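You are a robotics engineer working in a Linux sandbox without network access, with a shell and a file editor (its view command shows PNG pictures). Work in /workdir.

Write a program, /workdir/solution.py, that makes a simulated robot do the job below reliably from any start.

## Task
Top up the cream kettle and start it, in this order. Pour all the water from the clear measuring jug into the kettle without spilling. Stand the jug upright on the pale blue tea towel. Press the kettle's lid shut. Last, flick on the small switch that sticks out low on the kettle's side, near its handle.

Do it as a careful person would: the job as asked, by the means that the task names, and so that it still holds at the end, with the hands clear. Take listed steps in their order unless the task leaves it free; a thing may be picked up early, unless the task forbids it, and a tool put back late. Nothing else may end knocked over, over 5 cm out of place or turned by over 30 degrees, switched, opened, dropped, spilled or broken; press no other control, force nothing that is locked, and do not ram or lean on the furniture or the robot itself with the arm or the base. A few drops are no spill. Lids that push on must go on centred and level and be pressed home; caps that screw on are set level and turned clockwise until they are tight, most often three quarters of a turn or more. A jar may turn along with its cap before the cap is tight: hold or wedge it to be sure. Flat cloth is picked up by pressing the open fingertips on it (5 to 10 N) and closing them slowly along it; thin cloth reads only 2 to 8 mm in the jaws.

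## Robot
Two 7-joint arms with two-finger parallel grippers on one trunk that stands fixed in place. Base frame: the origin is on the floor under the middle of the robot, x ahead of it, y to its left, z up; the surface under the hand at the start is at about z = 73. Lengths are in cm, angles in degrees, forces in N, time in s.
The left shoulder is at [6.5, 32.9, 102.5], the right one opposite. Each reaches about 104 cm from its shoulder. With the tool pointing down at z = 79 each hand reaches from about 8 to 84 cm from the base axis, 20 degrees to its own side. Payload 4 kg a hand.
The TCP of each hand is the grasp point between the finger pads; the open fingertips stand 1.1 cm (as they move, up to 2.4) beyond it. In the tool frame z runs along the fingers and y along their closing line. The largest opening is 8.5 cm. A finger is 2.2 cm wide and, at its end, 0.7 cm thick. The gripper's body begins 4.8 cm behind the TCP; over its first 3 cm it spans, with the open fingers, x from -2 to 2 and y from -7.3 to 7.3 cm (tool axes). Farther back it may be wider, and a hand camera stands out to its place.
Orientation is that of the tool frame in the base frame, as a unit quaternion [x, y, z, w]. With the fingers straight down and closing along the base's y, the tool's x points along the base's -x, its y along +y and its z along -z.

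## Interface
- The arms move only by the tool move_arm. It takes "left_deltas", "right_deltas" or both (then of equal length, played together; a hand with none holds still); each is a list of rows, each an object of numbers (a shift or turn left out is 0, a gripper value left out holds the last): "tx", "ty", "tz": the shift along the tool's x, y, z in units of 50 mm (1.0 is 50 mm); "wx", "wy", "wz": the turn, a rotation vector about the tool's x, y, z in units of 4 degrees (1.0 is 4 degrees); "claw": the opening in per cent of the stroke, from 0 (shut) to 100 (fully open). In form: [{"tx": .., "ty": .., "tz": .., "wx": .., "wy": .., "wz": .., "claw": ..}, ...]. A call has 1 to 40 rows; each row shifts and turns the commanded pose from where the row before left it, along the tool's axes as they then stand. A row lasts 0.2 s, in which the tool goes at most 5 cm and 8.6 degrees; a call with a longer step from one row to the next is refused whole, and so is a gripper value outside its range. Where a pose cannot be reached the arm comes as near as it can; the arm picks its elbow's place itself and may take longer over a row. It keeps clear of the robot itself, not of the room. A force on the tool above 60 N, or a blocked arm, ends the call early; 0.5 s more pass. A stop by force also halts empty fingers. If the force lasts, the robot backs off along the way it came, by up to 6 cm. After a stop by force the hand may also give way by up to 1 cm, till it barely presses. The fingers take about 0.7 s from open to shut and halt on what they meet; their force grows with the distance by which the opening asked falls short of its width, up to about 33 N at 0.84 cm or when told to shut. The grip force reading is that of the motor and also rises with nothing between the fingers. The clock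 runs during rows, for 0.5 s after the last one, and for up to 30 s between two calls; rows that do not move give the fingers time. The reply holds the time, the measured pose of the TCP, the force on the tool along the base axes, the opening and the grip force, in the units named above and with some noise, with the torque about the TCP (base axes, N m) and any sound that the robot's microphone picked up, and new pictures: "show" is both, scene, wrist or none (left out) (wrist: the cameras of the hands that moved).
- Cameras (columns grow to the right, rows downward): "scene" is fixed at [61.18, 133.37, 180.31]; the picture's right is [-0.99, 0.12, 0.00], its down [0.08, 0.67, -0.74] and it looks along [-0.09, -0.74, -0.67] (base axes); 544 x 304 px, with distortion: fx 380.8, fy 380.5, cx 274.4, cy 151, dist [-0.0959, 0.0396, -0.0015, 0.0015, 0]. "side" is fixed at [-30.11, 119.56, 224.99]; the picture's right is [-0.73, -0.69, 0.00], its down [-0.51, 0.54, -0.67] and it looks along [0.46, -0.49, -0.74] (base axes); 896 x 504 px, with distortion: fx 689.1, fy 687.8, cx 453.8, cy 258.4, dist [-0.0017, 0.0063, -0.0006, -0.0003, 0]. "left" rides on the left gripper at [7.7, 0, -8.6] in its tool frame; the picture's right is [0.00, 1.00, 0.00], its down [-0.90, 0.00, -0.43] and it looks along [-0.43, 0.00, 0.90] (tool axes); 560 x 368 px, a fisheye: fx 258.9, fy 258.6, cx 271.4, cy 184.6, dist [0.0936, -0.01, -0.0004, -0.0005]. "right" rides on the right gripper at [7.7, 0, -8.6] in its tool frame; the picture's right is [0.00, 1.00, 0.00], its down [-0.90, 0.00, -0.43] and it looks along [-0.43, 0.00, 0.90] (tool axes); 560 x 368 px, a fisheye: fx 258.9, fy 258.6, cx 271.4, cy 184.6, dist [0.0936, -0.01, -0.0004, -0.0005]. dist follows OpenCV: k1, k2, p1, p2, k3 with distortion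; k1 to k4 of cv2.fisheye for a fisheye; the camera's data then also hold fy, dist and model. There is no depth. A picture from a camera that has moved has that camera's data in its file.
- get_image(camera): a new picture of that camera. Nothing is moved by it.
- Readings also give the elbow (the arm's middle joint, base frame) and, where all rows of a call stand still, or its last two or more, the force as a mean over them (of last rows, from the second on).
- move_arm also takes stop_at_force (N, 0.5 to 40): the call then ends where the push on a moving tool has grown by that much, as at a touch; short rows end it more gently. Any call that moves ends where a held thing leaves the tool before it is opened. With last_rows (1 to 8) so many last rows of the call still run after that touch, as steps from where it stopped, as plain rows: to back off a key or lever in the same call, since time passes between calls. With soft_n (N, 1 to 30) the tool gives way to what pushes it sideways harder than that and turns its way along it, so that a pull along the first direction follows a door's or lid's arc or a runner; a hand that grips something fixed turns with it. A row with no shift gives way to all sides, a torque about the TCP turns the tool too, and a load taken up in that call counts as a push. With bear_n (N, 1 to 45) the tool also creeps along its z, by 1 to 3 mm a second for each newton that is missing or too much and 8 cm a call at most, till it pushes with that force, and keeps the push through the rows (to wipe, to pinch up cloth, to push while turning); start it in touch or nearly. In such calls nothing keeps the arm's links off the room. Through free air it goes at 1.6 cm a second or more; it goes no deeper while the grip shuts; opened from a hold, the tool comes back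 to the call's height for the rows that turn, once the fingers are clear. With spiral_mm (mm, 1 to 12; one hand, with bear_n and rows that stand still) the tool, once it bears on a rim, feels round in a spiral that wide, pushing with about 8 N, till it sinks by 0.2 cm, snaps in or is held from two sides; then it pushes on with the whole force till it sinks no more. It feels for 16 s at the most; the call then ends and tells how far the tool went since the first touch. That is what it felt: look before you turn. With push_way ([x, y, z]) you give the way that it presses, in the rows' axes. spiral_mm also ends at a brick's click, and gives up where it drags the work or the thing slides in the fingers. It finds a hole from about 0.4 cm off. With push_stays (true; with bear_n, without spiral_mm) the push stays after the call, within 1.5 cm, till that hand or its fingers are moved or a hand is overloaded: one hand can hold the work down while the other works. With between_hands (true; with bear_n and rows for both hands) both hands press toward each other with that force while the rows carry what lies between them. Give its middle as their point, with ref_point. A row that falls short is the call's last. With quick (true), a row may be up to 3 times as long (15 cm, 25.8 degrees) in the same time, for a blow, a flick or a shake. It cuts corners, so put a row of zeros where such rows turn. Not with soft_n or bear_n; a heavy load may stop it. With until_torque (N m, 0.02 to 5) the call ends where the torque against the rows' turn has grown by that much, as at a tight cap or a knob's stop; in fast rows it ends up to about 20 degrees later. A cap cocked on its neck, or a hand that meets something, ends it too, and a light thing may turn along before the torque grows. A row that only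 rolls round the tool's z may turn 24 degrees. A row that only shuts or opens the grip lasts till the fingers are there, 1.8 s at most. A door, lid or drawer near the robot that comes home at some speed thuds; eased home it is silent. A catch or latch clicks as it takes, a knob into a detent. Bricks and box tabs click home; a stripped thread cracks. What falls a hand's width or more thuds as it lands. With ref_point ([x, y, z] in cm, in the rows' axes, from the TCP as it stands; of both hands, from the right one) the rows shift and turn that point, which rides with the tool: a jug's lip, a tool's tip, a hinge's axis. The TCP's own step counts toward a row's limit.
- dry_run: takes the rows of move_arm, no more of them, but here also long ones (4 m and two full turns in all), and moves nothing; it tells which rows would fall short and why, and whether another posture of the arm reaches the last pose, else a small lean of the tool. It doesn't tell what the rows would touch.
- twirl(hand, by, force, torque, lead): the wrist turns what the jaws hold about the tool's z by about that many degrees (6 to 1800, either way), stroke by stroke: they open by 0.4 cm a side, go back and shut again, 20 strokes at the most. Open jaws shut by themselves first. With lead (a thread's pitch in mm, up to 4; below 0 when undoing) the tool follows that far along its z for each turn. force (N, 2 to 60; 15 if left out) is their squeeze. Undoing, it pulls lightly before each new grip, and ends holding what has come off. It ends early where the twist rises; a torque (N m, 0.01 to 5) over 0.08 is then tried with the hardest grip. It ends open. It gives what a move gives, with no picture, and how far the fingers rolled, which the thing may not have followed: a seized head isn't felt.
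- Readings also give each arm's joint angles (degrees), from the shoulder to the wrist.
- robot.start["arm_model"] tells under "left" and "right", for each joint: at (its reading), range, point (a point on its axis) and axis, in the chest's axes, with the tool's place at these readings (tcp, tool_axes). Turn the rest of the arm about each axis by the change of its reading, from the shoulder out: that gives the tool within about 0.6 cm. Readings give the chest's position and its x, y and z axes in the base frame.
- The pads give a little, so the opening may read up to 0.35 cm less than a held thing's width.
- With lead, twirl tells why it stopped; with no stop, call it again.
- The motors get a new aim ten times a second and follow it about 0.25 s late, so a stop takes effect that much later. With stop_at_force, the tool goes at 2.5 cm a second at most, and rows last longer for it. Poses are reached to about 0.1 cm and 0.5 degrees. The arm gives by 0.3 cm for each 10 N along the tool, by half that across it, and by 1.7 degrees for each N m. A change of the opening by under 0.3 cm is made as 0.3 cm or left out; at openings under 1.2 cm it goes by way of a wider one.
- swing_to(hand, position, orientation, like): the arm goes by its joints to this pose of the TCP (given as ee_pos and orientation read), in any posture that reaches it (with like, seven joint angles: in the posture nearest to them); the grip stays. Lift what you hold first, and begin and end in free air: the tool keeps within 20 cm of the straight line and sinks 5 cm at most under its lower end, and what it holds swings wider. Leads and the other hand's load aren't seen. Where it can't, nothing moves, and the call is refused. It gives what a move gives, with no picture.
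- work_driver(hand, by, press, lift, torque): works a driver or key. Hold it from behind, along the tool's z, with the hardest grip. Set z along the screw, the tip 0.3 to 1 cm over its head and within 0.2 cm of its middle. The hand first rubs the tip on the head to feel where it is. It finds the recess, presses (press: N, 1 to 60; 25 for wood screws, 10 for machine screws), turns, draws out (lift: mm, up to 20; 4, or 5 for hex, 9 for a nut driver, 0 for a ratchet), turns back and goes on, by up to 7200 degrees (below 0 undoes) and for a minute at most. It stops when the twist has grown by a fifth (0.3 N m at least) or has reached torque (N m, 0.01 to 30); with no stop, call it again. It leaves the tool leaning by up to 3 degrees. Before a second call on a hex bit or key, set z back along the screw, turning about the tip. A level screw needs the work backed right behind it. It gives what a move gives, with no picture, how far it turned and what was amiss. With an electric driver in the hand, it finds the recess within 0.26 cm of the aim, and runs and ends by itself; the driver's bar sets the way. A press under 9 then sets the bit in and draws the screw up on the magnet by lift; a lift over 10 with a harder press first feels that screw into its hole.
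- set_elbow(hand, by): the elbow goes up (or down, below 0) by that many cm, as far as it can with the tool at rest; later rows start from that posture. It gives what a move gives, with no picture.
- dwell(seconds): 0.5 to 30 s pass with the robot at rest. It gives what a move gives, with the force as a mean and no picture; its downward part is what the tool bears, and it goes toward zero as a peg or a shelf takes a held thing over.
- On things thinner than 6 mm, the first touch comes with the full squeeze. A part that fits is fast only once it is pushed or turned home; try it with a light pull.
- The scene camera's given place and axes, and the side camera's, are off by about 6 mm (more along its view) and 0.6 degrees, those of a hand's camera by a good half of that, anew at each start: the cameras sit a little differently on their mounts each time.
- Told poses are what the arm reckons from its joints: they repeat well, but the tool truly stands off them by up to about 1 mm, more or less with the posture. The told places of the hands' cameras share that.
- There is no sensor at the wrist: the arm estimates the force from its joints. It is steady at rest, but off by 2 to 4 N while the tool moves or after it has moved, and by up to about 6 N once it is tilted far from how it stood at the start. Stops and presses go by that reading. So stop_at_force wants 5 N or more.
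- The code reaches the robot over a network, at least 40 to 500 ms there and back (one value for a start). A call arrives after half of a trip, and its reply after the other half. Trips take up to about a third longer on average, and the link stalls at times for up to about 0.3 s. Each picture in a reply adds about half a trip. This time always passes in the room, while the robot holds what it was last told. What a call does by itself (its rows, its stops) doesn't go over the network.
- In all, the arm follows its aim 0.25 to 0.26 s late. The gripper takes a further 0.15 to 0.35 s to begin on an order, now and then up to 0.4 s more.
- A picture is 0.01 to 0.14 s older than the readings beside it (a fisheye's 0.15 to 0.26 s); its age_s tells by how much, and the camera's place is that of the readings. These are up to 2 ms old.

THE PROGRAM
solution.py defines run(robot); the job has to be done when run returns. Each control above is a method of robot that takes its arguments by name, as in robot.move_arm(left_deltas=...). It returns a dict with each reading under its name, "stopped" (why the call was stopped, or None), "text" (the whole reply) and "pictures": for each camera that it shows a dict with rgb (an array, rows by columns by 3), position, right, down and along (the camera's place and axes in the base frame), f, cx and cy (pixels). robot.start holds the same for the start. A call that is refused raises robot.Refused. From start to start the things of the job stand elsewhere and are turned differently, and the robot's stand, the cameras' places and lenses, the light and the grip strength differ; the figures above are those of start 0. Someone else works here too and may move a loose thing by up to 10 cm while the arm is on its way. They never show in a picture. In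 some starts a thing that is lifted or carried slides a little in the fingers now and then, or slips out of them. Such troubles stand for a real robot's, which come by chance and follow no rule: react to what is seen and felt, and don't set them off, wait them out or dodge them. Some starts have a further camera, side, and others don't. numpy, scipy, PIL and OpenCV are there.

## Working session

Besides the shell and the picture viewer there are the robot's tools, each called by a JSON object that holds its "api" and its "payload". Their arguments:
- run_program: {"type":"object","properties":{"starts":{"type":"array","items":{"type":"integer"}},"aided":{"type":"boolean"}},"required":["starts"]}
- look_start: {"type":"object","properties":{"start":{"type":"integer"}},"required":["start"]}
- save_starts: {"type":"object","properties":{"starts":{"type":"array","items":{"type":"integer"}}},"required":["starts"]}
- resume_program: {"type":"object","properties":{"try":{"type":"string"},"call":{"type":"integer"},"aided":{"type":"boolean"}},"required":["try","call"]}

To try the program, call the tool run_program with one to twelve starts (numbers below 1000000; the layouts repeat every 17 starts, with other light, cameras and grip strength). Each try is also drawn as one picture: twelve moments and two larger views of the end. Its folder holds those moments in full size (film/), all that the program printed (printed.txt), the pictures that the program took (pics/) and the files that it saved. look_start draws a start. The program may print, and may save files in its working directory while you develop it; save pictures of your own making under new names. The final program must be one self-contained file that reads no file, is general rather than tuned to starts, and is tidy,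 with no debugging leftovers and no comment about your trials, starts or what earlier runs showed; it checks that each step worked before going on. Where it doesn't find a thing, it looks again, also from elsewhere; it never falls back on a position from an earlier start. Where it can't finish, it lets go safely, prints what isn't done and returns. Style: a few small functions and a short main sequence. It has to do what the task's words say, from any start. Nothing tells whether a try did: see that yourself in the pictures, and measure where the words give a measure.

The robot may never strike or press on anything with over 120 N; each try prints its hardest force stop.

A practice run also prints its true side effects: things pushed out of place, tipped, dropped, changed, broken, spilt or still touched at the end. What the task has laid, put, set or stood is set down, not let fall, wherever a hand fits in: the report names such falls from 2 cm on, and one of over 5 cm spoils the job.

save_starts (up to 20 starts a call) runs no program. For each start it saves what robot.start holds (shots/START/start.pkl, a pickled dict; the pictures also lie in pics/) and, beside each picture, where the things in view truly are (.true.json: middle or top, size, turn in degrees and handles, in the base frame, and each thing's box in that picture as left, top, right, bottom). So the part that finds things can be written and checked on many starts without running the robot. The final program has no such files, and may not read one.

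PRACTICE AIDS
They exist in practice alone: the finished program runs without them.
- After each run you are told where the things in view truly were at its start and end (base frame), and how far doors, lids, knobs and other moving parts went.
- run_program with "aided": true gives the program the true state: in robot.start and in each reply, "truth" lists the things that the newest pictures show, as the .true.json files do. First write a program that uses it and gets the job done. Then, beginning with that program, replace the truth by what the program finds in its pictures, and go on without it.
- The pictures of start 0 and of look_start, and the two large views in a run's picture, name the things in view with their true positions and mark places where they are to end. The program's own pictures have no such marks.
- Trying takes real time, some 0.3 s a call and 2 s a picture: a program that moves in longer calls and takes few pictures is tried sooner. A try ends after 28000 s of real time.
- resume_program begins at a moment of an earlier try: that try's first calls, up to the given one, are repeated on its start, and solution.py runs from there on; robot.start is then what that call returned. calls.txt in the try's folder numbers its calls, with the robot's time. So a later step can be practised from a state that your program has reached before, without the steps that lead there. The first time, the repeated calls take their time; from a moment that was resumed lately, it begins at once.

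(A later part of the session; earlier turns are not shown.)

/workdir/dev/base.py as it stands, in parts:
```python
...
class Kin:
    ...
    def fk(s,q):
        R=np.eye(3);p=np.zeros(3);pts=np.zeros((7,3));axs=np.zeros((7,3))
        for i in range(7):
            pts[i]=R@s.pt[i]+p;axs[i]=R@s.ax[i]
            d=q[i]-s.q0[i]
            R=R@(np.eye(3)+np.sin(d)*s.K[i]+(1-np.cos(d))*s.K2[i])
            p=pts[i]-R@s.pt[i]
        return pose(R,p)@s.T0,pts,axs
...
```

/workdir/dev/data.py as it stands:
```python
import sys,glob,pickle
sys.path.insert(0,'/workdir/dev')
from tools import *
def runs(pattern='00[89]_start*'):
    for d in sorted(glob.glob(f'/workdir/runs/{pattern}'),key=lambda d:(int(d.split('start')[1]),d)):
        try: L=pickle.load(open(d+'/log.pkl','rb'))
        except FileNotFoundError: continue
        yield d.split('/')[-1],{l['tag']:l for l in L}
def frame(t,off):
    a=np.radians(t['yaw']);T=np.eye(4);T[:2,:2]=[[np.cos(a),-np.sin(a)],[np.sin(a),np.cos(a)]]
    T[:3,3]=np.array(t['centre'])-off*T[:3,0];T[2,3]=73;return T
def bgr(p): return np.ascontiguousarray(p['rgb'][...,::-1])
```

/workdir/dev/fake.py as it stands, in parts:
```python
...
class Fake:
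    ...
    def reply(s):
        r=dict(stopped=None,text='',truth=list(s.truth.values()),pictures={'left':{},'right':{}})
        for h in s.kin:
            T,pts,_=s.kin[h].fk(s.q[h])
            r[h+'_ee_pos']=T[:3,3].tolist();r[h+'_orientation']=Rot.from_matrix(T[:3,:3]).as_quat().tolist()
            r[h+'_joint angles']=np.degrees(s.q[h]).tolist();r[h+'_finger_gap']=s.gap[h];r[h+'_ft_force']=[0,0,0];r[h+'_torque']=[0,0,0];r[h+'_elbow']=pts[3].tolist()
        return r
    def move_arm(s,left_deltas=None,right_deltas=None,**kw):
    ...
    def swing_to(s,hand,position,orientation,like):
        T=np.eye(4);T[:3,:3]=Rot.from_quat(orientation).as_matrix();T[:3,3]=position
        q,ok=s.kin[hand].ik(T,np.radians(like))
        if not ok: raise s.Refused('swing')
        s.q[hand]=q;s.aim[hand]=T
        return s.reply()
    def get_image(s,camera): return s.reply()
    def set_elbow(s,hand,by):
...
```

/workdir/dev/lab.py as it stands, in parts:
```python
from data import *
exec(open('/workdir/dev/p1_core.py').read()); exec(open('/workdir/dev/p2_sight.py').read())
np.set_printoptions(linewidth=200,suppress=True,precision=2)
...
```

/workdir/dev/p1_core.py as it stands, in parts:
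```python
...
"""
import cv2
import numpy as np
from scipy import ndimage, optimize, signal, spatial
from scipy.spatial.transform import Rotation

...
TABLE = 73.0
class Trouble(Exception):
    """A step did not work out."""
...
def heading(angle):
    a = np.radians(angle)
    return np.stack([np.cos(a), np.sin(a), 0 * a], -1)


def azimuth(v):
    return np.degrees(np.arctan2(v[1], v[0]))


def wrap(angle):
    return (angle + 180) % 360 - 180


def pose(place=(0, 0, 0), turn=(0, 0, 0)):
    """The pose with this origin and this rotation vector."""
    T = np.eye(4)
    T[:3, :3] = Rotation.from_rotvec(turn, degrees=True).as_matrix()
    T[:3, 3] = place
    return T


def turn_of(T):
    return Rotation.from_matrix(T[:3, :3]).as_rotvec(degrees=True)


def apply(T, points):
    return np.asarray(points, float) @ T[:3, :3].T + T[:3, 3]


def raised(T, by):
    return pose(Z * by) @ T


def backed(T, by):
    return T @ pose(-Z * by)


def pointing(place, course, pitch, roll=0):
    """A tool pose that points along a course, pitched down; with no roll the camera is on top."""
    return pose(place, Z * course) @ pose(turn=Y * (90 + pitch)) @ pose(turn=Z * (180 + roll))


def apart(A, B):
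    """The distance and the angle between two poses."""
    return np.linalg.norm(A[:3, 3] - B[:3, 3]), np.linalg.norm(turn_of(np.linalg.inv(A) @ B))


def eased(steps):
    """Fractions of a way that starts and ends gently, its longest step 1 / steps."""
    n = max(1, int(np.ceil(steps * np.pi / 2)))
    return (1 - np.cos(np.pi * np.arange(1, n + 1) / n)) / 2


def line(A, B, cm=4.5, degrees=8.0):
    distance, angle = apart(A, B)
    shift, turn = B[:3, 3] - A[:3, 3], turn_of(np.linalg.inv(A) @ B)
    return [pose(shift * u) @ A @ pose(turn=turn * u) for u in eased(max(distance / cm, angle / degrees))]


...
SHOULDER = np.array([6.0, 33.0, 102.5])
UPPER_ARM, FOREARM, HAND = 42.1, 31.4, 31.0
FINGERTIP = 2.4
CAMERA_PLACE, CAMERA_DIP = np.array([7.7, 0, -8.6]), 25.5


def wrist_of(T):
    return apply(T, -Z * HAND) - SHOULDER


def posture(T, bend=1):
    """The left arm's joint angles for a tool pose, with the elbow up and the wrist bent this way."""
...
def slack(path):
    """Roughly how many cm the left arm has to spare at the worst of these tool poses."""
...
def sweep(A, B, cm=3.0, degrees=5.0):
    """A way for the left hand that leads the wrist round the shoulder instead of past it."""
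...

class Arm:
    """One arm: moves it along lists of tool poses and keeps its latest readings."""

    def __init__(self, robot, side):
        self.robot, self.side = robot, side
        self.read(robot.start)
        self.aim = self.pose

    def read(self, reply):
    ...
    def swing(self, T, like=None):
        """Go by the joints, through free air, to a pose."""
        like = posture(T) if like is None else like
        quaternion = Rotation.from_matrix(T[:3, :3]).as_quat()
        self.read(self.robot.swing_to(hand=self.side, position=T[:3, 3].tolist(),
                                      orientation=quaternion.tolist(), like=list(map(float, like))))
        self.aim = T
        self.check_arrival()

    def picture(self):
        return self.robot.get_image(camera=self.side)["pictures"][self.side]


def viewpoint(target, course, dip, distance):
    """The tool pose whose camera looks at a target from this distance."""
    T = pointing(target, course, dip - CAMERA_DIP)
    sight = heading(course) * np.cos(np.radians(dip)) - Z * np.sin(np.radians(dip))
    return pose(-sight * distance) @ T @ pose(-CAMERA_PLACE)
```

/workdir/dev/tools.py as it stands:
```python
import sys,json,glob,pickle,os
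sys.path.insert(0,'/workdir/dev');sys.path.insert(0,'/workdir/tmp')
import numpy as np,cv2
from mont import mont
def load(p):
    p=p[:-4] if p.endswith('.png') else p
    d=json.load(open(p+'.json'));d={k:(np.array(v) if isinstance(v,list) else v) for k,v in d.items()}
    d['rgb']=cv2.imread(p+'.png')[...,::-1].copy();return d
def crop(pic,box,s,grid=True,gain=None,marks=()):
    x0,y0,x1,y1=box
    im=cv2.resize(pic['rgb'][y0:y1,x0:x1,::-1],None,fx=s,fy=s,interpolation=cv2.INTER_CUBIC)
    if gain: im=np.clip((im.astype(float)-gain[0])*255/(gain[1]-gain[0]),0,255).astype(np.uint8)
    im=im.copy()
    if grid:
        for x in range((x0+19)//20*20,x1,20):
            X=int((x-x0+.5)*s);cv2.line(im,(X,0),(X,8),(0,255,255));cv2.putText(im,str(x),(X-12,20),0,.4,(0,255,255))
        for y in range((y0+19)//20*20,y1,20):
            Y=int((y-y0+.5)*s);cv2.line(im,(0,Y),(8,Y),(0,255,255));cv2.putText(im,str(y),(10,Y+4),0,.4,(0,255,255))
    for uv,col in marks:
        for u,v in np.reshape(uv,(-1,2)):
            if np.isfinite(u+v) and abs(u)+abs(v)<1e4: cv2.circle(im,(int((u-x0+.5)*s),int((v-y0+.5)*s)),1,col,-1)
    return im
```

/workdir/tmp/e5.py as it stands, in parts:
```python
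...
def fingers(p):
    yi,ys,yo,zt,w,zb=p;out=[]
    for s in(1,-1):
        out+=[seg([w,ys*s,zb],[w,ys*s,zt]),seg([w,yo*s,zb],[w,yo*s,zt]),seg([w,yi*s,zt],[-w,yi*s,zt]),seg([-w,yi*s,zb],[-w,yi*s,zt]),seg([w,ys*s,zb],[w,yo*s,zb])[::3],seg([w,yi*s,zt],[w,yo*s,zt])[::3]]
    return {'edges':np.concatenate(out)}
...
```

View /workdir/tmp/m.png

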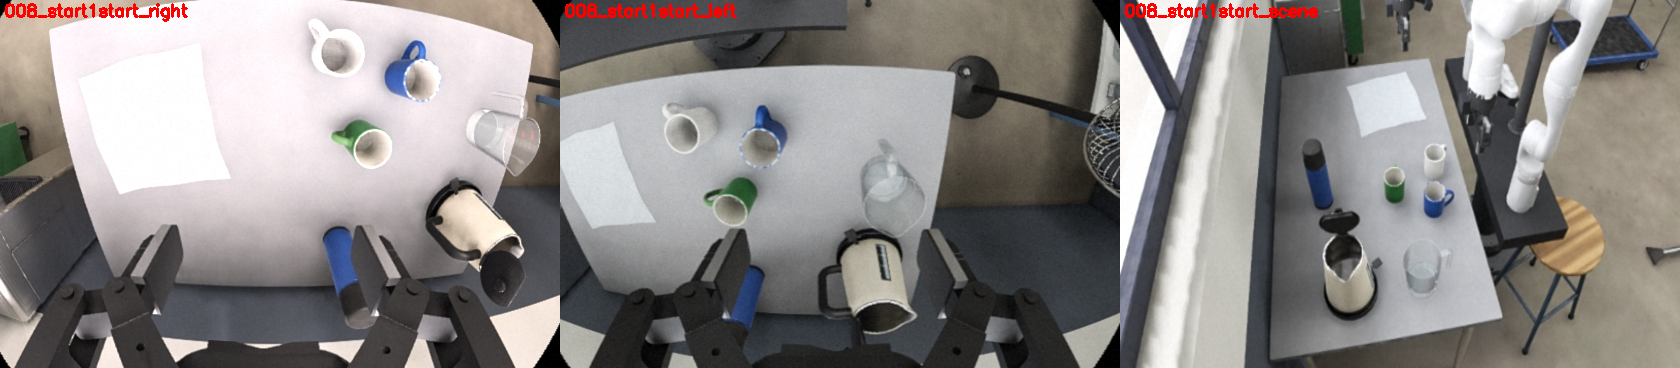

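```bash
cd /workdir && cp dev/p1_core.py dev/p1_core_aided.py && python - <<'E'
s=open('dev/p1_core.py').read()
s=s.replace('''import cv2
import numpy as np
from scipy import ndimage, optimize, signal, spatial
''','''import numpy as np
from scipy import ndimage
''')
s=s.replace('''def eased(steps):''','''def agree(A, B, cm, degrees):
    distance, angle = apart(A, B)
    return distance <= cm and angle <= degrees


def eased(steps):''')
s=s.replace('''CAMERA_PLACE, CAMERA_DIP = np.array([7.7, 0, -8.6]), 25.5
''','''CAMERA_PLACE, CAMERA_DIP = np.array([7.7, 0, -8.6]), 25.5
MIRROR = np.diag([1.0, -1, 1, 1])
CLEAR = 114  # the height from which the empty hand may swing freely
''')
a=s.index('class Arm:')
s=s[:a]+'''def viewpoint(target, course, dip, distance):
    """The tool pose whose camera looks at a target from this distance."""
    sight = heading(course) * np.cos(np.radians(dip)) - Z * np.sin(np.radians(dip))
    return pointing(target - sight * distance, course, dip - CAMERA_DIP) @ pose(-CAMERA_PLACE)


def overhead(T):
    """A pose in the free air above this one, drawn in toward the shoulder where the reach is short."""
    above = raised(T, max(0, CLEAR - T[2, 3]))
    while slack([above]) < 1 and np.hypot(*wrist_of(above)[:2]) > 35:
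        above = pose(-2 * heading(azimuth(wrist_of(above)))) @ above
    return above


def straight_wrist(joints):
    """A high pose of the left hand near these joint angles in which the wrist can change its bend."""
    course = np.clip(-joints[0], 10, 40)
    elbow = apply(pointing(SHOULDER, course, -80), Z * UPPER_ARM)
    T = backed(pointing(elbow, course, 15, joints[4] + joints[6]), -FOREARM - HAND)
    return T, [-course, 10, 0, 95, joints[4], 0, joints[6]]


class Arm:
    """One arm: moves it along lists of tool poses and keeps its latest readings."""

    def __init__(self, robot, side):
        self.robot, self.side, self.mount = robot, side, np.eye(4)
        self.read(robot.start)
        self.aim = self.pose

    def read(self, reply):
        turn = Rotation.from_quat(reply[self.side + "_orientation"]).as_rotvec(degrees=True)
        self.pose = pose(reply[self.side + "_ee_pos"], turn)
        self.joints = np.array(reply[self.side + "_joint angles"])
        self.gap, self.stopped = reply[self.side + "_finger_gap"], reply.get("stopped")

    def rows(self, path, claw):
        steps = [np.linalg.inv(A) @ B for A, B in zip([self.aim] + path, path)]
        rows = [dict(zip(("tx", "ty", "tz", "wx", "wy", "wz"), np.r_[S[:3, 3] / 5, turn_of(S) / 4].tolist()))
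                for S in steps]
        return rows if claw is None else [dict(row, claw=claw) for row in rows]

    def feel(self, path, claw=None, **options):
        """Follow the path and tell whether something stopped the hand on its way."""
        for first in range(0, len(path), 40):
            part = path[first:first + 40]
            self.read(self.robot.move_arm(**{self.side + "_deltas": self.rows(part, claw)}, **options))
            self.aim = self.pose if self.stopped else part[-1]
            if self.stopped:
                return True
        return False

    def check_arrival(self):
        if self.stopped or not agree(self.pose, self.aim, 1.0, 3.5):
            self.aim = self.pose
            raise Trouble(self.stopped or f"the {self.side} hand did not reach its pose")

    def follow(self, path, claw=None):
        self.feel(path, claw)
        self.check_arrival()

    def go(self, T, cm=4.5, claw=None):
        self.follow(line(self.aim, T, cm), claw)

    def touch(self, T, force):
        """Creep toward a pose and tell whether the hand met something with this force."""
        return self.feel(line(self.aim, T, 0.4), stop_at_force=force)

    def grip(self, claw):
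        self.feel([self.aim] * 6, claw)

    def swing(self, T, like=None):
        """Go by the joints, through free air, to a pose."""
        if like is None:
            like = posture(T if self.side == "left" else MIRROR @ T @ MIRROR)
        quaternion = Rotation.from_matrix(T[:3, :3]).as_quat()
        try:
            self.read(self.robot.swing_to(hand=self.side, position=T[:3, 3].tolist(),
                                          orientation=quaternion.tolist(), like=list(map(float, like))))
        except self.robot.Refused as refusal:
            raise Trouble(str(refusal)) from refusal
        self.aim = T
        self.check_arrival()

    def travel(self, T, bend=1):
        """Take the empty left hand to a pose by way of the free air above the things."""
        if self.aim[2, 3] < CLEAR - 1:
            self.go(overhead(self.aim))
        like = posture(overhead(T), bend)
        if self.joints[5] * bend < 0:
            self.swing(*straight_wrist((self.joints + like) / 2))
        self.swing(overhead(T), like)
        if T[2, 3] < CLEAR:
            self.go(T)

    def lift_elbow(self):
        self.read(self.robot.set_elbow(hand=self.side, by=25))

    def look(self):
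        return View(self.robot.get_image(camera=self.side)["pictures"][self.side], self.pose, self.mount)
'''
open('dev/p1_core.py','w').write(s)
E
cp dev/p2_sight.py dev/p2_sight_old.py
sed -i "s#/workdir/dev/p1_core.py#/workdir/dev/p1_core_aided.py#; s#/workdir/dev/p2_sight.py#/workdir/dev/p2_sight_old.py#" dev/lab.py
cat > dev/p2_sight.py <<'E'


# ---------------------------------------------------------------- matching outlines to pictures

def saturated(field, grains):
    """A field in which whatever stands well out of the picture's grain counts about alike."""
    return field / (abs(field) + grains * max(np.median(abs(field[field != 0])), 0.05))


def placed(poses, points):
    """Points of a thing's own frame in the base frame, for each of its poses."""
    flat = points.reshape(-1, 3) @ poses[:, :3, :3].transpose(0, 2, 1) + poses[:, None, :3, 3]
    return flat.reshape(len(poses), *points.shape)


class View:
    """A hand camera's picture with its thin bright lines and its edges, as fields of doubled directions."""

    def __init__(self, picture, tool, mount):
        self.picture, self.tool, self.mount = picture, tool, mount
        self.camera = np.eye(4)
        self.camera[:3] = np.transpose([picture[key] for key in ("right", "down", "along", "position")])
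        self.grey = picture["rgb"].mean(2)
        dx, dy, dxx, dxy, dyy = (ndimage.gaussian_filter(self.grey, 1.1, order)
                                 for order in ((0, 1), (1, 0), (0, 2), (1, 1), (2, 0)))
        bend, slope = dyy - dxx - 2j * dxy, dx + 1j * dy
        ridge = np.clip(-dxx - dyy, 0, abs(bend))
        self.fields = {("lines", 0): saturated(ridge * np.exp(1j * np.angle(bend)), 3),
                       ("edges", 0): saturated(slope * np.exp(1j * np.angle(slope)), 5)}

    def pixels(self, points):
        """Where points of the base frame are in the fisheye picture, as column + 1j * row."""
        x, y, z = np.moveaxis(apply(np.linalg.inv(self.camera @ self.mount), points), -1, 0)
        lens, aside = self.picture, np.hypot(x, y) + 1e-9
        angle = np.arctan2(aside, z)
        scale = angle / aside * np.polyval([*lens["dist"][::-1], 1], angle ** 2)
        return lens["cx"] + lens["f"] * scale * x + 1j * (lens["cy"] + lens["fy"] * scale * y)

    def brightness(self, points):
        at = self.pixels(points)
        return ndimage.map_coordinates(self.grey, [at.imag, at.real], order=1, mode="nearest")

    def support(self, outline, poses, slop=0):
        """How well the picture bears out an outline, give or take slop cm, at each pose: about 0 to 1."""
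        votes = []
        for kind, pieces in outline.items():
            points = placed(poses, pieces)
            distance = np.linalg.norm(points[len(poses) // 2] - self.camera[:3, 3], axis=-1).mean()
            blur = np.ceil(slop * self.picture["f"] / distance)
            if (kind, blur) not in self.fields:
                self.fields[kind, blur] = ndimage.gaussian_filter(self.fields[kind, 0], blur)
            ends = self.pixels(points)
            middle, along = ends.mean(-1), ends[..., 1] - ends[..., 0] + 1e-9
            found = ndimage.map_coordinates(self.fields[kind, blur], [middle.imag, middle.real], order=1)
            votes.append(-(found * along.conj() / along).real)
        return np.concatenate(votes, 1).mean(1)


def grid(*axes):
    return np.stack(np.meshgrid(*axes, indexing="ij"), -1).reshape(-1, len(axes))


def span(reach, step):
    return np.arange(-round(reach / step), round(reach / step) + 1) * float(step)


def poses(places, turns):
    T = np.tile(np.eye(4), (len(places), 1, 1))
    T[:, :3, :3], T[:, :3, 3] = Rotation.from_rotvec(turns, degrees=True).as_matrix(), places
    return T


def on_table(numbers):
    """The upright poses for rows of x, y and turn."""
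    return poses(numbers * [1, 1, 0] + Z * TABLE, numbers * Z)


def climb(score, best, steps):
    """The nearest peak of a score of several numbers, and its height."""
    moves = grid(*[(0, -1, 1)] * len(best)) * steps
    for size in (1, 1 / 2, 1 / 4, 1 / 8):
        for _ in range(12):
            scores = score(best + size * moves)
            best = best + size * moves[scores.argmax()]
            if scores.argmax() == 0:
                break
    return best, scores.max()


def peaks(score, middle, reach, steps, count):
    """The best few numbers of a grid that are not each other's neighbours; score takes them and a slop."""
    trials = middle + grid(*map(span, reach, steps))
    scores = np.concatenate([score(part, steps[0] / 2) for part in np.array_split(trials, len(trials) // 500 + 1)])
    found = []
    while len(found) < count and scores.max() > -np.inf:
        found.append(trials[scores.argmax()])
        scores[(abs(trials - found[-1]) <= 3.5 * np.asarray(steps)).all(1)] = -np.inf
    return found


def match(score, middle, reach, steps, count=6):
    """The best numbers within reach of the middle and their score, searched on a grid and then finely."""
    starts = [climb(lambda p: score(p, steps[0] / 2), start, np.divide(steps, 2))[0]
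              for start in peaks(score, middle, reach, steps, count)]
    return max((climb(lambda p: score(p, 0), start, np.divide(steps, 3)) for start in starts), key=lambda r: r[1])
E
cat > dev/p3_things.py <<'E'


# ---------------------------------------------------------------- the things and how they are found

def strokes(points):
    """The short straight pieces that join these points."""
    return np.stack([points[:-1], points[1:]], 1)


def polyline(*corners, step=0.25):
    return np.concatenate([strokes(np.linspace(a, b, int(np.linalg.norm(np.subtract(b, a)) / step) + 2))
                           for a, b in zip(corners, corners[1:])])


def ring(height, radius, step, first=0, last=360):
    """An arc round z; radius is a number or a table of radii by the angle from the spout."""
    angles = np.arange(first, last + 1, step)
    radii = radius if np.isscalar(radius) else np.interp(abs(angles - 180), *zip(*radius))
    return strokes(heading(angles) * np.reshape(radii, (-1, 1)) + Z * height)


def both_sides(*pieces):
    return np.concatenate([*pieces, *(part * [1, -1, 1] for part in pieces)])


FINGER_PADS = {"edges": both_sides(polyline([0.95, 4.47, 1], [0.95, 4.47, -2.48], [0.95, 5.01, -2.48], [0.95, 5.01, 1],
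                                            [0.95, 4.19, 1], [-0.95, 4.19, 1], [-0.95, 4.19, -2.48]))}

JUG_FOOT, JUG_BAR, JUG_LIP = 4.95, np.array([9.5, 0, 9.0]), np.array([-7.1, 0, 14.5])
JUG_RIM = [(0, 7.02), (4, 6.96), (10, 6.66), (16, 6.31), (21, 6.15), (27, 5.97), (33, 5.87)]
JUG_HANDLE = both_sides(polyline([6.3, 1, 13.4], [8.8, 1, 13.4], step=0.2), polyline([10, 1, 11], [10, 1, 4], step=0.7))
JUG = Thing("the jug",
            {"lines": ring(14.4, 5.9, 10), "edges": np.r_[ring(14.4, 5.9, 20), ring(0.4, JUG_FOOT, 30)]},
            {"lines": ring(14.4, JUG_RIM, 4),
             "edges": np.r_[ring(14.4, JUG_RIM, 9), ring(0.4, JUG_FOOT, 18), JUG_HANDLE]})

MOUTH, HINGE, KNOB = 21.2, np.array([6.2, 0, 21.5]), np.array([-7.45, 0, 2.6])  # the knob from the hinge
SWITCH = pose(11.3 * heading(-60) + 4.2 * Z, -60 * Z)
KETTLE_RIM = np.array([(0, 7.9), (5, 7.7), (12, 7.1), (20, 6.45), (30, 5.95), (42, 5.72), (50, 5.7)])
KETTLE_FOOT = ring(3.25, 7.9, 10)
PADDLE = apply(SWITCH, both_sides(polyline([-1.5, 1.2, -0.3], [1.25, 1.2, -0.3], [1.25, 0, -0.3])))
BARE_RIM = {"lines": both_sides(ring(MOUTH, 5.7, 6, 50, 130))}
OPEN_KETTLE = Thing("the kettle",
                    {"lines": ring(MOUTH, 5.7, 10), "edges": KETTLE_FOOT},
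                    {"lines": ring(MOUTH, KETTLE_RIM, 4, 40, 320),
                     "edges": np.r_[ring(MOUTH, KETTLE_RIM - [0, 0.3], 8, 40, 320), KETTLE_FOOT, PADDLE]})
SHUT_KETTLE = Thing("the kettle",
                    {"edges": np.r_[ring(MOUTH, 5.9, 10), KETTLE_FOOT]},
                    {"lines": ring(MOUTH, KETTLE_RIM, 4, 140, 220),
                     "edges": np.r_[ring(MOUTH, 5.9, 4, -130, 130), KETTLE_FOOT, PADDLE]})

# Two rows of points inside each of the towel's hems and two outside.
TOWEL_HEMS = np.array([[apply(pose(turn=Z * turn), grid([offset], span(12, 2), [0])) for offset in (11, 13.6, 16.4, 19)]
                       for turn in (0, 90, 180, 270)])

WORK_AREA = pose([57, 30, TABLE])
LOOKOUTS = [viewpoint(np.array([62, 45, 87]), 12, 75, 48), viewpoint(np.array([40, 56, 87]), 35, 103, 45),
            viewpoint(np.array([48, 55, 87]), 40, 64, 46)]
RIGHT_LOOKOUTS = [viewpoint(np.array([x, y, TABLE]), course, dip, 50)
                  for x, y, course, dip in ((45, -18, 10, 90), (55, -28, 0, 75), (45, -5, 30, 80), (38, -30, -10, 100))]


def camera_mount(views):
    """How the camera sits off its told place, from where it sees the pads of the open fingers."""
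    def score(numbers, slop):
        errors = poses(numbers[:, :3], numbers[:, 3:] * Z)
        return np.mean([view.support(FINGER_PADS, view.camera @ errors @ np.linalg.inv(view.camera @ view.mount)
                                     @ view.tool, slop) for view in views], 0)
    numbers, _ = match(score, np.zeros(4), [1.2, 1.2, 1.6, 0], [0.12, 0.12, 0.4, 0.6])
    return np.linalg.inv(pose(numbers[:3], Z * numbers[3])) 


def find(views, thing, near, reach=12, least=0.28):
    """The pose of a thing that stands within reach of a place, or None if the views do not show it."""
    def score(outline):
        return lambda numbers, slop: np.mean([view.support(outline, on_table(numbers), slop) for view in views], 0)
    expected = np.r_[near[:2, 3], azimuth(near[:, 0])]
    fits = [match(score(thing.outline), expected, [0.9, 0.9, 6], [0.3, 0.3, 2])]
    fits += [match(score(thing.outline), spot, [0.4, 0.4, 180], [0.4, 0.4, 4])
             for spot in peaks(score(thing.rings), expected, [reach, reach, 0], [0.5, 0.5, 1], 4)]
    numbers, support = max(fits, key=lambda fit: fit[1])
    return on_table(numbers[None])[0] if support > least else None


def survey(arm, *things):
    """Look over the table with the empty left hand, from new places as long as a thing is missing."""
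    for turn in (0, -15, 10, -35):
        views = []
        for lookout in LOOKOUTS:
            arm.travel(pose(SHOULDER, Z * turn) @ pose(-SHOULDER) @ lookout)
            if arm.gap < 8.3:
                arm.grip(100)
            views.append(arm.look())
        arm.mount = camera_mount(views)
        for view in views:
            view.mount = arm.mount
        found = [find(views, thing, WORK_AREA, 46, 0.23) for thing in things]
        missing = [thing.name for thing, place in zip(things, found) if place is None]
        if not missing:
            return found
    raise Trouble(f"{missing[0]} was not found")


def confirm(arm, thing, place, cm, degrees):
    """The pose of a thing as the hand's camera sees it now, which has to be about the one expected."""
    seen = find([arm.look()], thing, place)
    if seen is None or not agree(seen, place, cm, degrees):
        raise Trouble(f"{thing.name} is not where it was")
    return seen


def find_towel(arm):
    """The middle of the pale square of cloth, looked for with the right hand's camera."""
    def score(numbers, slop):
        inner, hem, outer = -np.diff(np.moveaxis(view.brightness(placed(on_table(numbers), TOWEL_HEMS)), 2, 0), axis=0)
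        sides = (hem / (abs(hem) + abs(inner) + abs(outer) + 1)).mean(2)
        return (sides.mean(1) + sides.min(1)) / 2
    for lookout in RIGHT_LOOKOUTS:
        if not agree(arm.aim, lookout, 1, 1):
            arm.swing(lookout)
        view = arm.look()
        numbers, support = match(score, np.array([55, -10, 0]), [28, 36, 45], [2, 2, 9])
        if support > 0.55:
            return np.r_[numbers[:2], TABLE + 0.3]
    raise Trouble("the towel was not found")
E
cat > dev/p4_steps.py <<'E'


# ---------------------------------------------------------------- taking the jug

# Tool poses in the jug's frame. One finger goes through the handle, so the jug cannot swing out of the grip.
HOLD = pose(JUG_BAR, Y * 2.5) @ backed(pointing((0, 0, 0), -90, 25), 1)
OPEN_HOLD = pose(X * 0.5) @ HOLD
READY = backed(OPEN_HOLD, 7)
HOVER = viewpoint(np.array([9.5, 4, 14.5]), -90, 70, 33)
PINCHES = [(lean, pointing([9.4, 0, 11.8], 0, 90 - lean, roll)) for roll in (0, 180) for lean in (0, 14)]
CARRY = 36.5  # the height of the jug's foot that clears the open lid

# The hand as balls: their middles in the tool frame and their radii.
HAND_BALLS = np.array([[0, 3, 0, 2], [0, -3, 0, 2], [0, 5, -6, 2.3], [0, -5, -6, 2.3], [8, 0, -10, 3],
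                       [-4.4, 0, -10, 2.3], [6.4, 4.3, -15, 3], [6.4, -4.3, -15, 3], [0, 0, -20, 4.5], [0, 0, -30, 4.5]])


def room(path, kettle):
    """How many cm the hand keeps off the kettle at the worst of these poses."""
    offsets = placed(np.array(path), HAND_BALLS[:, :3]) - kettle[:3, 3]
    return (np.linalg.norm(offsets[..., :2], axis=-1) - HAND_BALLS[:, 3]).min() - 8


def turning(jug, by, pinch):
    return [jug @ pose(turn=Z * by * u) @ pinch for u in np.r_[0, eased(abs(by) / 7)]]


def plan_turn(jug, kettle):
    """How far to turn the jug on its spot so that its handle can be taken, and with which pinch."""
    def grasp_cost(by):
        hover, ready, hold = (jug @ pose(turn=Z * by) @ T for T in (HOVER, READY, HOLD))
        skew = wrap(azimuth(hold[:, 2]) - azimuth(wrist_of(hold)) + 80)
        spare = min(slack([hover, ready, hold, raised(hold, 26)]), room([ready, hold], kettle) + 2, (62 - abs(skew)) / 4)
        return 4 * max(0, (4 if by else 1) - spare) + abs(by) / 30

    def turn_cost(by, pinch):
        path = turning(jug, by, pinch)
        path = path[::3] + [path[-1], raised(path[-1], 10)]
        rolls = np.unwrap([posture(T)[6] for T in path], period=360)
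        spare = min(slack(path + [raised(path[0], 10)]), room(path, kettle), (172 - abs(rolls).max()) / 3)
        return 1 + 4 * max(0, 2 - spare)
    turns = sorted((by for by in range(-240, 241, 10) if by), key=grasp_cost)[:12]
    options = [(grasp_cost(by) + turn_cost(by, pinch) + lean / 30, by, pinch) for by in turns for lean, pinch in PINCHES]
    return min([(grasp_cost(0), 0, None)] + options, key=lambda option: option[0])[1:]


def approach(arm, jug, far, near, bend, claw):
    """Bring the open fingers up to the jug, with a look from far and a look from near."""
    arm.travel(jug @ far, bend)
    jug = confirm(arm, JUG, jug, 2, 8)
    arm.go(jug @ near, claw=claw)
    confirm(arm, JUG, jug, 0.8, 16)
    return jug


def turn_jug(arm, jug, by, pinch):
    """Pinch the handle from above and lead it round, with the jug standing on the table."""
    jug = approach(arm, jug, raised(pinch, 20), raised(pinch, 7), 1, 70)
    arm.go(jug @ pinch)
    arm.grip(0)
    if not 1.8 < arm.gap < 2.6:
        raise Trouble("the fingers missed the jug's handle")
    arm.follow(turning(jug, by, pinch))
    arm.grip(70)
    arm.go(raised(arm.aim, 10))
    return confirm(arm, JUG, jug @ pose(turn=Z * by), 5, 40)


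def holds_jug(arm):
    return 0.6 < arm.gap < 1.6


def take_jug(arm, jug, kettle):
    """Lift the jug by its handle, and tell where it stood."""
    for _ in range(3):
        by, pinch = plan_turn(jug, kettle)
        if not by:
            break
        jug = turn_jug(arm, jug, by, pinch)
    jug = approach(arm, jug, HOVER, READY, -1, 40)
    arm.go(jug @ OPEN_HOLD, 2)
    arm.follow(line(arm.aim, jug @ HOLD, 0.2) + [jug @ HOLD] * 4, 0)
    if not holds_jug(arm) or arm.feel(line(arm.aim, raised(arm.aim, 3), 1)) or not holds_jug(arm):
        arm.touch(jug @ HOLD, 6)
        release(arm, jug)
        raise Trouble("the jug is not in the hand")
    return jug


# ---------------------------------------------------------------- pouring and setting down

def in_hand(arm):
    """The tool's pose in the frame of the jug, which may have slid and swung between the fingers."""
    def slid(numbers):
        return poses(JUG_BAR + numbers[:, :2] @ [Y, Z], numbers[:, 2:] * X) @ pose(-JUG_BAR)
    for _ in range(3):
        if not holds_jug(arm):
            raise Trouble("the jug has slipped out of the hand")
        view, jug = arm.look(), arm.pose @ np.linalg.inv(HOLD)
        numbers, support = match(lambda p, slop: view.support(JUG.outline, jug @ slid(p), slop),
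                                 np.array([0, -0.8, 10]), [1.5, 1.8, 22], [0.3, 0.3, 2])
        if support > 0.22:
            return np.linalg.inv(slid(numbers[None])[0]) @ HOLD
        arm.go(jug @ pose(turn=-10 * Z) @ HOLD)
    raise Trouble("the jug cannot be made out in the hand")


def pouring(kettle, tilt):
    """The jug's pose at this tilt: its lip sinks toward the mouth and pours toward the open lid."""
    height = np.interp(tilt, [0, 20, 30, 40, 50, 60, 80], [CARRY + JUG_LIP[2] - MOUTH, 19, 12.5, 8.5, 6, 4.5, 2.5])
    return kettle @ pose([-1.5, 0, MOUTH + height], Z * 188) @ pose(turn=-Y * tilt) @ pose(-JUG_LIP)


def carry_to_kettle(arm, kettle):
    """Carry the jug up beside the kettle and take a fresh look at where that stands."""
    arm.go(raised(arm.aim, 23), 3)
    course = azimuth(kettle[:3, 3] - SHOULDER)
    for turn, distance in ((30, 22), (45, 24), (15, 18)):
        beside = pose(apply(kettle, Z * CARRY) - distance * heading(course + 5), Z * (course + turn))
        arm.follow(sweep(arm.aim, beside @ HOLD))
        seen = find([arm.look()], OPEN_KETTLE, kettle)
        if seen is not None:
            return seen
    raise Trouble("the kettle was not found")


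def pour(arm, kettle):
    """Tip the jug slowly till it is past level, let it drain, and right it again."""
    held = in_hand(arm)
    arm.follow(sweep(arm.aim, pouring(kettle, 0) @ held))
    for tilts in (45 * eased(18), range(46, 76), [*range(76, 106)] + [105] * 5, 105 - 105 * eased(26)):
        arm.follow([pouring(kettle, tilt) @ held for tilt in tilts])
        if not holds_jug(arm):
            raise Trouble("the jug has slipped out of the hand")


def release(arm, jug):
    """Open the fingers, bring them well under the top of the handle and draw them out."""
    aside = pose(0.5 * jug[:3, 0]) @ arm.aim
    arm.follow(line(arm.aim, aside, 0.2) + [aside] * 3, 40)
    arm.go(raised(aside, min(0, (jug @ HOLD)[2, 3] - aside[2, 3])), 1)
    arm.go(backed(arm.aim, 12), 2)


def set_down(arm, place):
    """Carry the jug over a place, lower it till it stands and let go."""
    arm.follow(sweep(arm.aim, raised(place, CARRY) @ HOLD, 4, 7))
    arm.go(raised(place, 18) @ HOLD)
    arm.lift_elbow()
    held = in_hand(arm)
    lean = max(0, 13 + np.degrees(np.arcsin(held[2, 2])))  # what is left of a swing if the wrist is to stay up
    standing = place @ pose(Z * JUG_FOOT * np.sin(np.radians(lean)), X * lean) @ held
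    arm.go(raised(standing, 4.5))
    for _ in range(3):
        arm.touch(raised(standing, -1.8), 6)
        if arm.pose[2, 3] < standing[2, 3] + 1.2:
            break
    else:
        raise Trouble("the jug does not come down to the table")
    release(arm, place)


def stand_on_towel(left, right):
    towel = find_towel(right)
    right.swing(pointing([36, -52, 119], -115, 90))
    place = pose(towel, Z * (azimuth(towel - SHOULDER) + 70))
    set_down(left, place)
    for view_from in (left.aim, pose(4 * Z + 5 * place[:3, 0]) @ left.aim, place @ HOVER):
        left.go(view_from)
        jug = find([left.look()], JUG, place, 6, 0.26)
        if jug is not None and apart(jug, place)[0] < 8:
            return left.go(place @ HOVER)
    raise Trouble("the jug is not seen standing on the towel")


# ---------------------------------------------------------------- the lid and the switch

def over_kettle(kettle):
    return viewpoint(apply(kettle, Z * MOUTH), azimuth(kettle[:3, 3] - SHOULDER), 75, 32)


def at_knob(kettle, angle, off):
    """The pose with the shut fingertips this far off the lid's knob when the lid is open by this angle."""
    tips = apply(kettle @ pose(HINGE, Y * angle), KNOB + Z * off)
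    return pointing(tips, azimuth(kettle[:3, 3] - SHOULDER), 60) @ pose([0.5, 0, -FINGERTIP])


def shut_lid(arm, kettle):
    """Lead the lid down along its arc, press it home, and see that it covers the rim."""
    arm.travel(over_kettle(kettle))
    arm.grip(100)
    kettle = confirm(arm, OPEN_KETTLE, kettle, 5, 20)
    arm.go(raised(at_knob(kettle, 82, 3), 8), claw=0)
    arm.go(at_knob(kettle, 82, 3))
    arm.follow([at_knob(kettle, 82, 2)] + [at_knob(kettle, angle, 1.2) for angle in np.linspace(82, 0, 22)])
    pressed = arm.touch(at_knob(kettle, 0, -1.5), 10)
    arm.go(raised(arm.aim, 6))
    arm.go(over_kettle(kettle), claw=100)
    kettle = confirm(arm, SHUT_KETTLE, kettle, 5, 20)
    if not pressed or arm.look().support(BARE_RIM, kettle[None])[0] > 0.35:
        raise Trouble("the lid is not shut")
    return kettle


def switch_on(arm, kettle):
    """Press the switch down with the shut fingertips and see that its lamp is lit."""
    press = kettle @ SWITCH @ backed(pointing((0, 0, 0), 180, 73, 180), FINGERTIP)
    above = raised(press, 1.5)
    arm.travel(backed(press, 22))
    confirm(arm, SHUT_KETTLE, kettle, 1.2, 6)
    arm.go(backed(above, 7), claw=0)
    arm.go(above)
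    arm.touch(raised(press, -1.3), 8)
    arm.go(above)
    arm.go(backed(above, 7))
    paddle = arm.look().brightness(apply(kettle @ SWITCH, grid(span(0.9, 0.1) - 0.3, span(0.7, 0.1), [-0.9])))
    arm.go(backed(press, 30))
    if paddle.max() - np.median(paddle) < 70:
        raise Trouble("the switch's lamp is not lit")


# ---------------------------------------------------------------- the job

def withdraw(arm):
    """Let go of what the fingers touch and draw back from it."""
    if arm.aim[2, 3] < TABLE + 30:
        if 0.3 < arm.gap < 3:
            arm.grip(45)
        arm.feel(line(arm.aim, backed(arm.aim, 10), 2))
    arm.aim = arm.pose


def persist(step, arm, thing, place, *more):
    """Do a step on a thing; where it fails, draw back, look for the thing afresh and try again."""
    for _ in range(4):
        try:
            return step(arm, place, *more)
        except Trouble as trouble:
            print(f"Trying again: {trouble}")
            withdraw(arm)
            place, = survey(arm, thing)
    return step(arm, place, *more)


def let_go(arm, home):
    """Put the jug back if it is still held, and take the hand clear."""
    try:
        if home is not None and holds_jug(arm):
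            arm.go(raised(arm.aim, max(2, TABLE + CARRY - arm.aim[2, 3])), 2)
            set_down(arm, home)
        withdraw(arm)
        arm.go(overhead(arm.aim))
    except (Trouble, arm.robot.Refused) as trouble:
        print(f"The hand could not be taken clear: {trouble}")


def run(robot):
    left, right, home = Arm(robot, "left"), Arm(robot, "right"), None
    to_do = ["pour the water", "stand the jug on the towel", "shut the lid", "switch the kettle on"]
    try:
        right.swing(RIGHT_LOOKOUTS[0])
        jug, kettle = survey(left, JUG, OPEN_KETTLE)
        home = persist(take_jug, left, JUG, jug, kettle)
        kettle = carry_to_kettle(left, kettle)
        pour(left, kettle)
        to_do.pop(0)
        stand_on_towel(left, right)
        to_do.pop(0)
        kettle = persist(shut_lid, left, SHUT_KETTLE, kettle)
        to_do.pop(0)
        persist(switch_on, left, SHUT_KETTLE, kettle)
        print("Done: the kettle is topped up, shut and switched on, and the jug stands on the towel.")
    except (Trouble, robot.Refused) as trouble:
        let_go(left, home)
        print(f"Stopped because {trouble}. Not done: {', '.join(to_do)}.")
E
python - <<'E'
s=open('/workdir/dev/p1_core.py').read()
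s=s.replace('import numpy as np\n','from collections import namedtuple\n\nimport numpy as np\n',1)
open('/workdir/dev/p1_core.py','w').write(s)
s=open('/workdir/dev/p3_things.py').read()
s=s.replace('''def strokes(points):''','''# A thing's rings look alike at any turn and serve to spot it; its whole outline gives its pose.
Thing = namedtuple("Thing", "name rings outline")


def strokes(points):''',1).replace("Z * numbers[3])) \n","Z * numbers[3]))\n")
open('/workdir/dev/p3_things.py','w').write(s)
E
cat > dev/p5_debug.py <<'E'


# ---- development only
import sys as _sys, time as _time, builtins as _b
_OUT = []
def _log(*a): _OUT.append(" ".join(map(str, a)))
def _r(T): return None if T is None else np.round([*T[:3, 3], azimuth(T[:, 0])], 1).tolist()
_LAST = []
_match0 = match
def match(*a, **k):
    r = _match0(*a, **k); _LAST.append(r); return r
def _wrap(name):
    f = globals()[name]
    def g(*a, **k):
        _LAST.clear(); t = _time.process_time(); who = _sys._getframe(1).f_code.co_name
        if who in ("confirm", "<listcomp>"): who = _sys._getframe(2).f_code.co_name
        try: r = f(*a, **k)
        finally:
            fits = sorted(_LAST, key=lambda r: -r[1])
            if fits:
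                other = [x[1] for x in fits if np.hypot(*(x[0] - fits[0][0])[:2]) > 1.5]
                _log(name, who, a[1].name if name == "find" else "", np.round(fits[0][0], 2).tolist(), "score", round(fits[0][1], 2), "next", round(other[0], 2) if other else "-", "cpu", round(_time.process_time() - t, 1))
        return r
    globals()[name] = g
for _n in ("find", "camera_mount", "find_towel", "in_hand"): _wrap(_n)
_plan0 = plan_turn
def plan_turn(j, k):
    r = _plan0(j, k); _log("plan", r[0]); return r
_touch0 = Arm.touch
def _touch(s, T, force):
    r = _touch0(s, T, force); _log("touch", force, r, "above end", round(s.pose[2, 3] - T[2, 3], 2)); return r
Arm.touch = _touch
_swing0 = Arm.swing
def _swing(s, T, like=None):
    try: _swing0(s, T, like)
    finally: _log("  swing", s.side, np.round(s.joints).astype(int).tolist(), "" if like is None else np.round(like).astype(int).tolist())
Arm.swing = _swing
def print(*a):
    _log(*a); _b.print(*a)
_run0 = run
def run(robot):
    _OUT.clear()
    try: _run0(robot)
    finally: open("out.txt", "w").write("\n".join(_OUT) + "\n")
E
cat > dev/build.sh <<'E'
#!/bin/sh
# build.sh [debug]
cd /workdir/dev; cat p1_core.py p2_sight.py p3_things.py p4_steps.py > ../final.py
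cp ../final.py ../solution.py; [ "$1" = debug ] && cat p5_debug.py >> ../solution.py
wc -l ../solution.py
E
chmod +x dev/build.sh; dev/build.sh debug
cat > tmp/t.py <<'E'
import sys,time;sys.path.insert(0,'/workdir/dev')
from data import *
from fake import Fake
exec(open('/workdir/final.py').read())
np.set_printoptions(linewidth=200,suppress=True,precision=2)
for T in LOOKOUTS: print('L',T[:3,3],posture(T),slack([T]))
for T in RIGHT_LOOKOUTS: print('R',T[:3,3],posture(MIRROR@T@MIRROR),slack([MIRROR@T@MIRROR]))
f=Fake(0);T,q=straight_wrist(np.array([-30,20,0,80,50,3,-40.]));print(T,f.kin['left'].fk(np.radians(q))[0],sep='\n')
old=pickle.load(open('/workdir/tmp/fmounts.pkl','rb'))
for n,L in list(runs())[::4]:
    t=time.time();V=[View(L[k]['pic'],L[k]['tool'],np.eye(4)) for k in('start_left','over1','over2')];m=camera_mount(V);t1=time.time()
    for v in V: v.mount=m
    m2=camera_mount(V)
    J=find(V,JUG,WORK_AREA,46,.23);K=find(V,OPEN_KETTLE,WORK_AREA,46,.23)
    print(n,np.array(apart(m,old[n])),np.array(apart(m,m2)),np.array(apart(J,frame(L['over1']['last']['measuring jug'],1.5))),np.array(apart(K,frame(L['over1']['last']['kettle'],3.2))),round(t1-t,1),round(time.time()-t1,1))
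E
python tmp/t.py
```

```text
792 ../solution.py
L [ 49.58  42.36 121.82] [-12.22  -9.47   0.    96.97  -0.18  52.     0.28] 20.99954883989962
L [ 43.66  58.56 120.78] [-34.02  11.31   0.    65.31   0.21  90.88  -0.95] 8.038878965685862
L [ 34.04  43.28 116.96] [ 29.33 -29.     0.   124.59  51.02  70.39 -81.31] 9.960800421428495
R [ 41.8  -18.56 111.92] [ 28.14  -7.37   0.   105.33   9.1   57.98 -21.32] 19.006005093254473
R [ 41.79 -28.   109.76] [ 17.71 -18.92   0.   125.57  19.72  35.84 -29.85] 9.43599877961693
R [ 36.38  -9.98 110.77] [ 43.48 -13.95   0.   117.49  11.6   42.3  -19.67] 13.715122366752631
R [ 41.51 -30.62 111.9 ] [  7.95  -5.     0.    99.89   5.02  70.41 -19.02] 14.863435869761673
[[  0.31   0.45   0.84  64.53]
 [ -0.02  -0.88   0.48  66.79]
 [  0.95  -0.17  -0.26 127.81]
 [  0.     0.     0.     1.  ]]
[[  0.31   0.45   0.84  64.59]
 [ -0.02  -0.88   0.48  66.64]
 [  0.95  -0.17  -0.26 127.74]
 [  0.     0.     0.     1.  ]]
008_start0 [0.05 0.21] [1.45 0.19] [0.29 0.5 ] [0.37 0.33] 1.4 10.6
008_start4 [0.05 0.1 ] [1.64 0.34] [0.09 0.75] [0.19 0.58] 1.3 10.4
008_start8 [0.04 0.03] [0.97 0.88] [0.03 0.17] [0.13 0.58] 1.3 10.7
009_start12 [0.07 0.05] [1.13 0.4 ] [0.1  1.08] [0.34 1.  ] 1.2 11.1
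009_start16 [0.06 0.2 ] [0.95 0.07] [0.22 1.  ] [0.11 0.42] 1.3 10.3
```

```bash
cd /workdir && python - <<'E'
s=open('dev/p3_things.py').read()
s=s.replace('''        return np.mean([view.support(FINGER_PADS, view.camera @ errors @ np.linalg.inv(view.camera @ view.mount)
                                     @ view.tool, slop) for view in views], 0)''','''        return np.mean([view.support(FINGER_PADS, view.camera @ view.mount @ errors @ np.linalg.inv(view.camera)
                                     @ view.tool, slop) for view in views], 0)''')
s=s.replace("viewpoint(np.array([48, 55, 87]), 40, 64, 46)","viewpoint(np.array([46, 52, 87]), 35, 74, 44)")
open('dev/p3_things.py','w').write(s)
E
dev/build.sh debug; sed -i 's/\[::4\]/[::9]/' tmp/t.py; python tmp/t.py | grep -v '^ *\[\|^R'
```

```text
792 ../solution.py
L [ 49.58  42.36 121.82] [-12.22  -9.47   0.    96.97  -0.18  52.     0.28] 20.99954883989962
L [ 43.66  58.56 120.78] [-34.02  11.31   0.    65.31   0.21  90.88  -0.95] 8.038878965685862
L [ 36.01  45.   117.75] [ -0.97 -25.63   0.   114.7   26.08  57.53 -41.55] 15.166620397031593
008_start0 [0.05 0.21] [0. 0.] [0.29 0.5 ] [0.37 0.33] 1.3 10.2
009_start9 [0.05 0.23] [0. 0.] [0.09 1.75] [0.31 1.25] 1.2 10.3
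```

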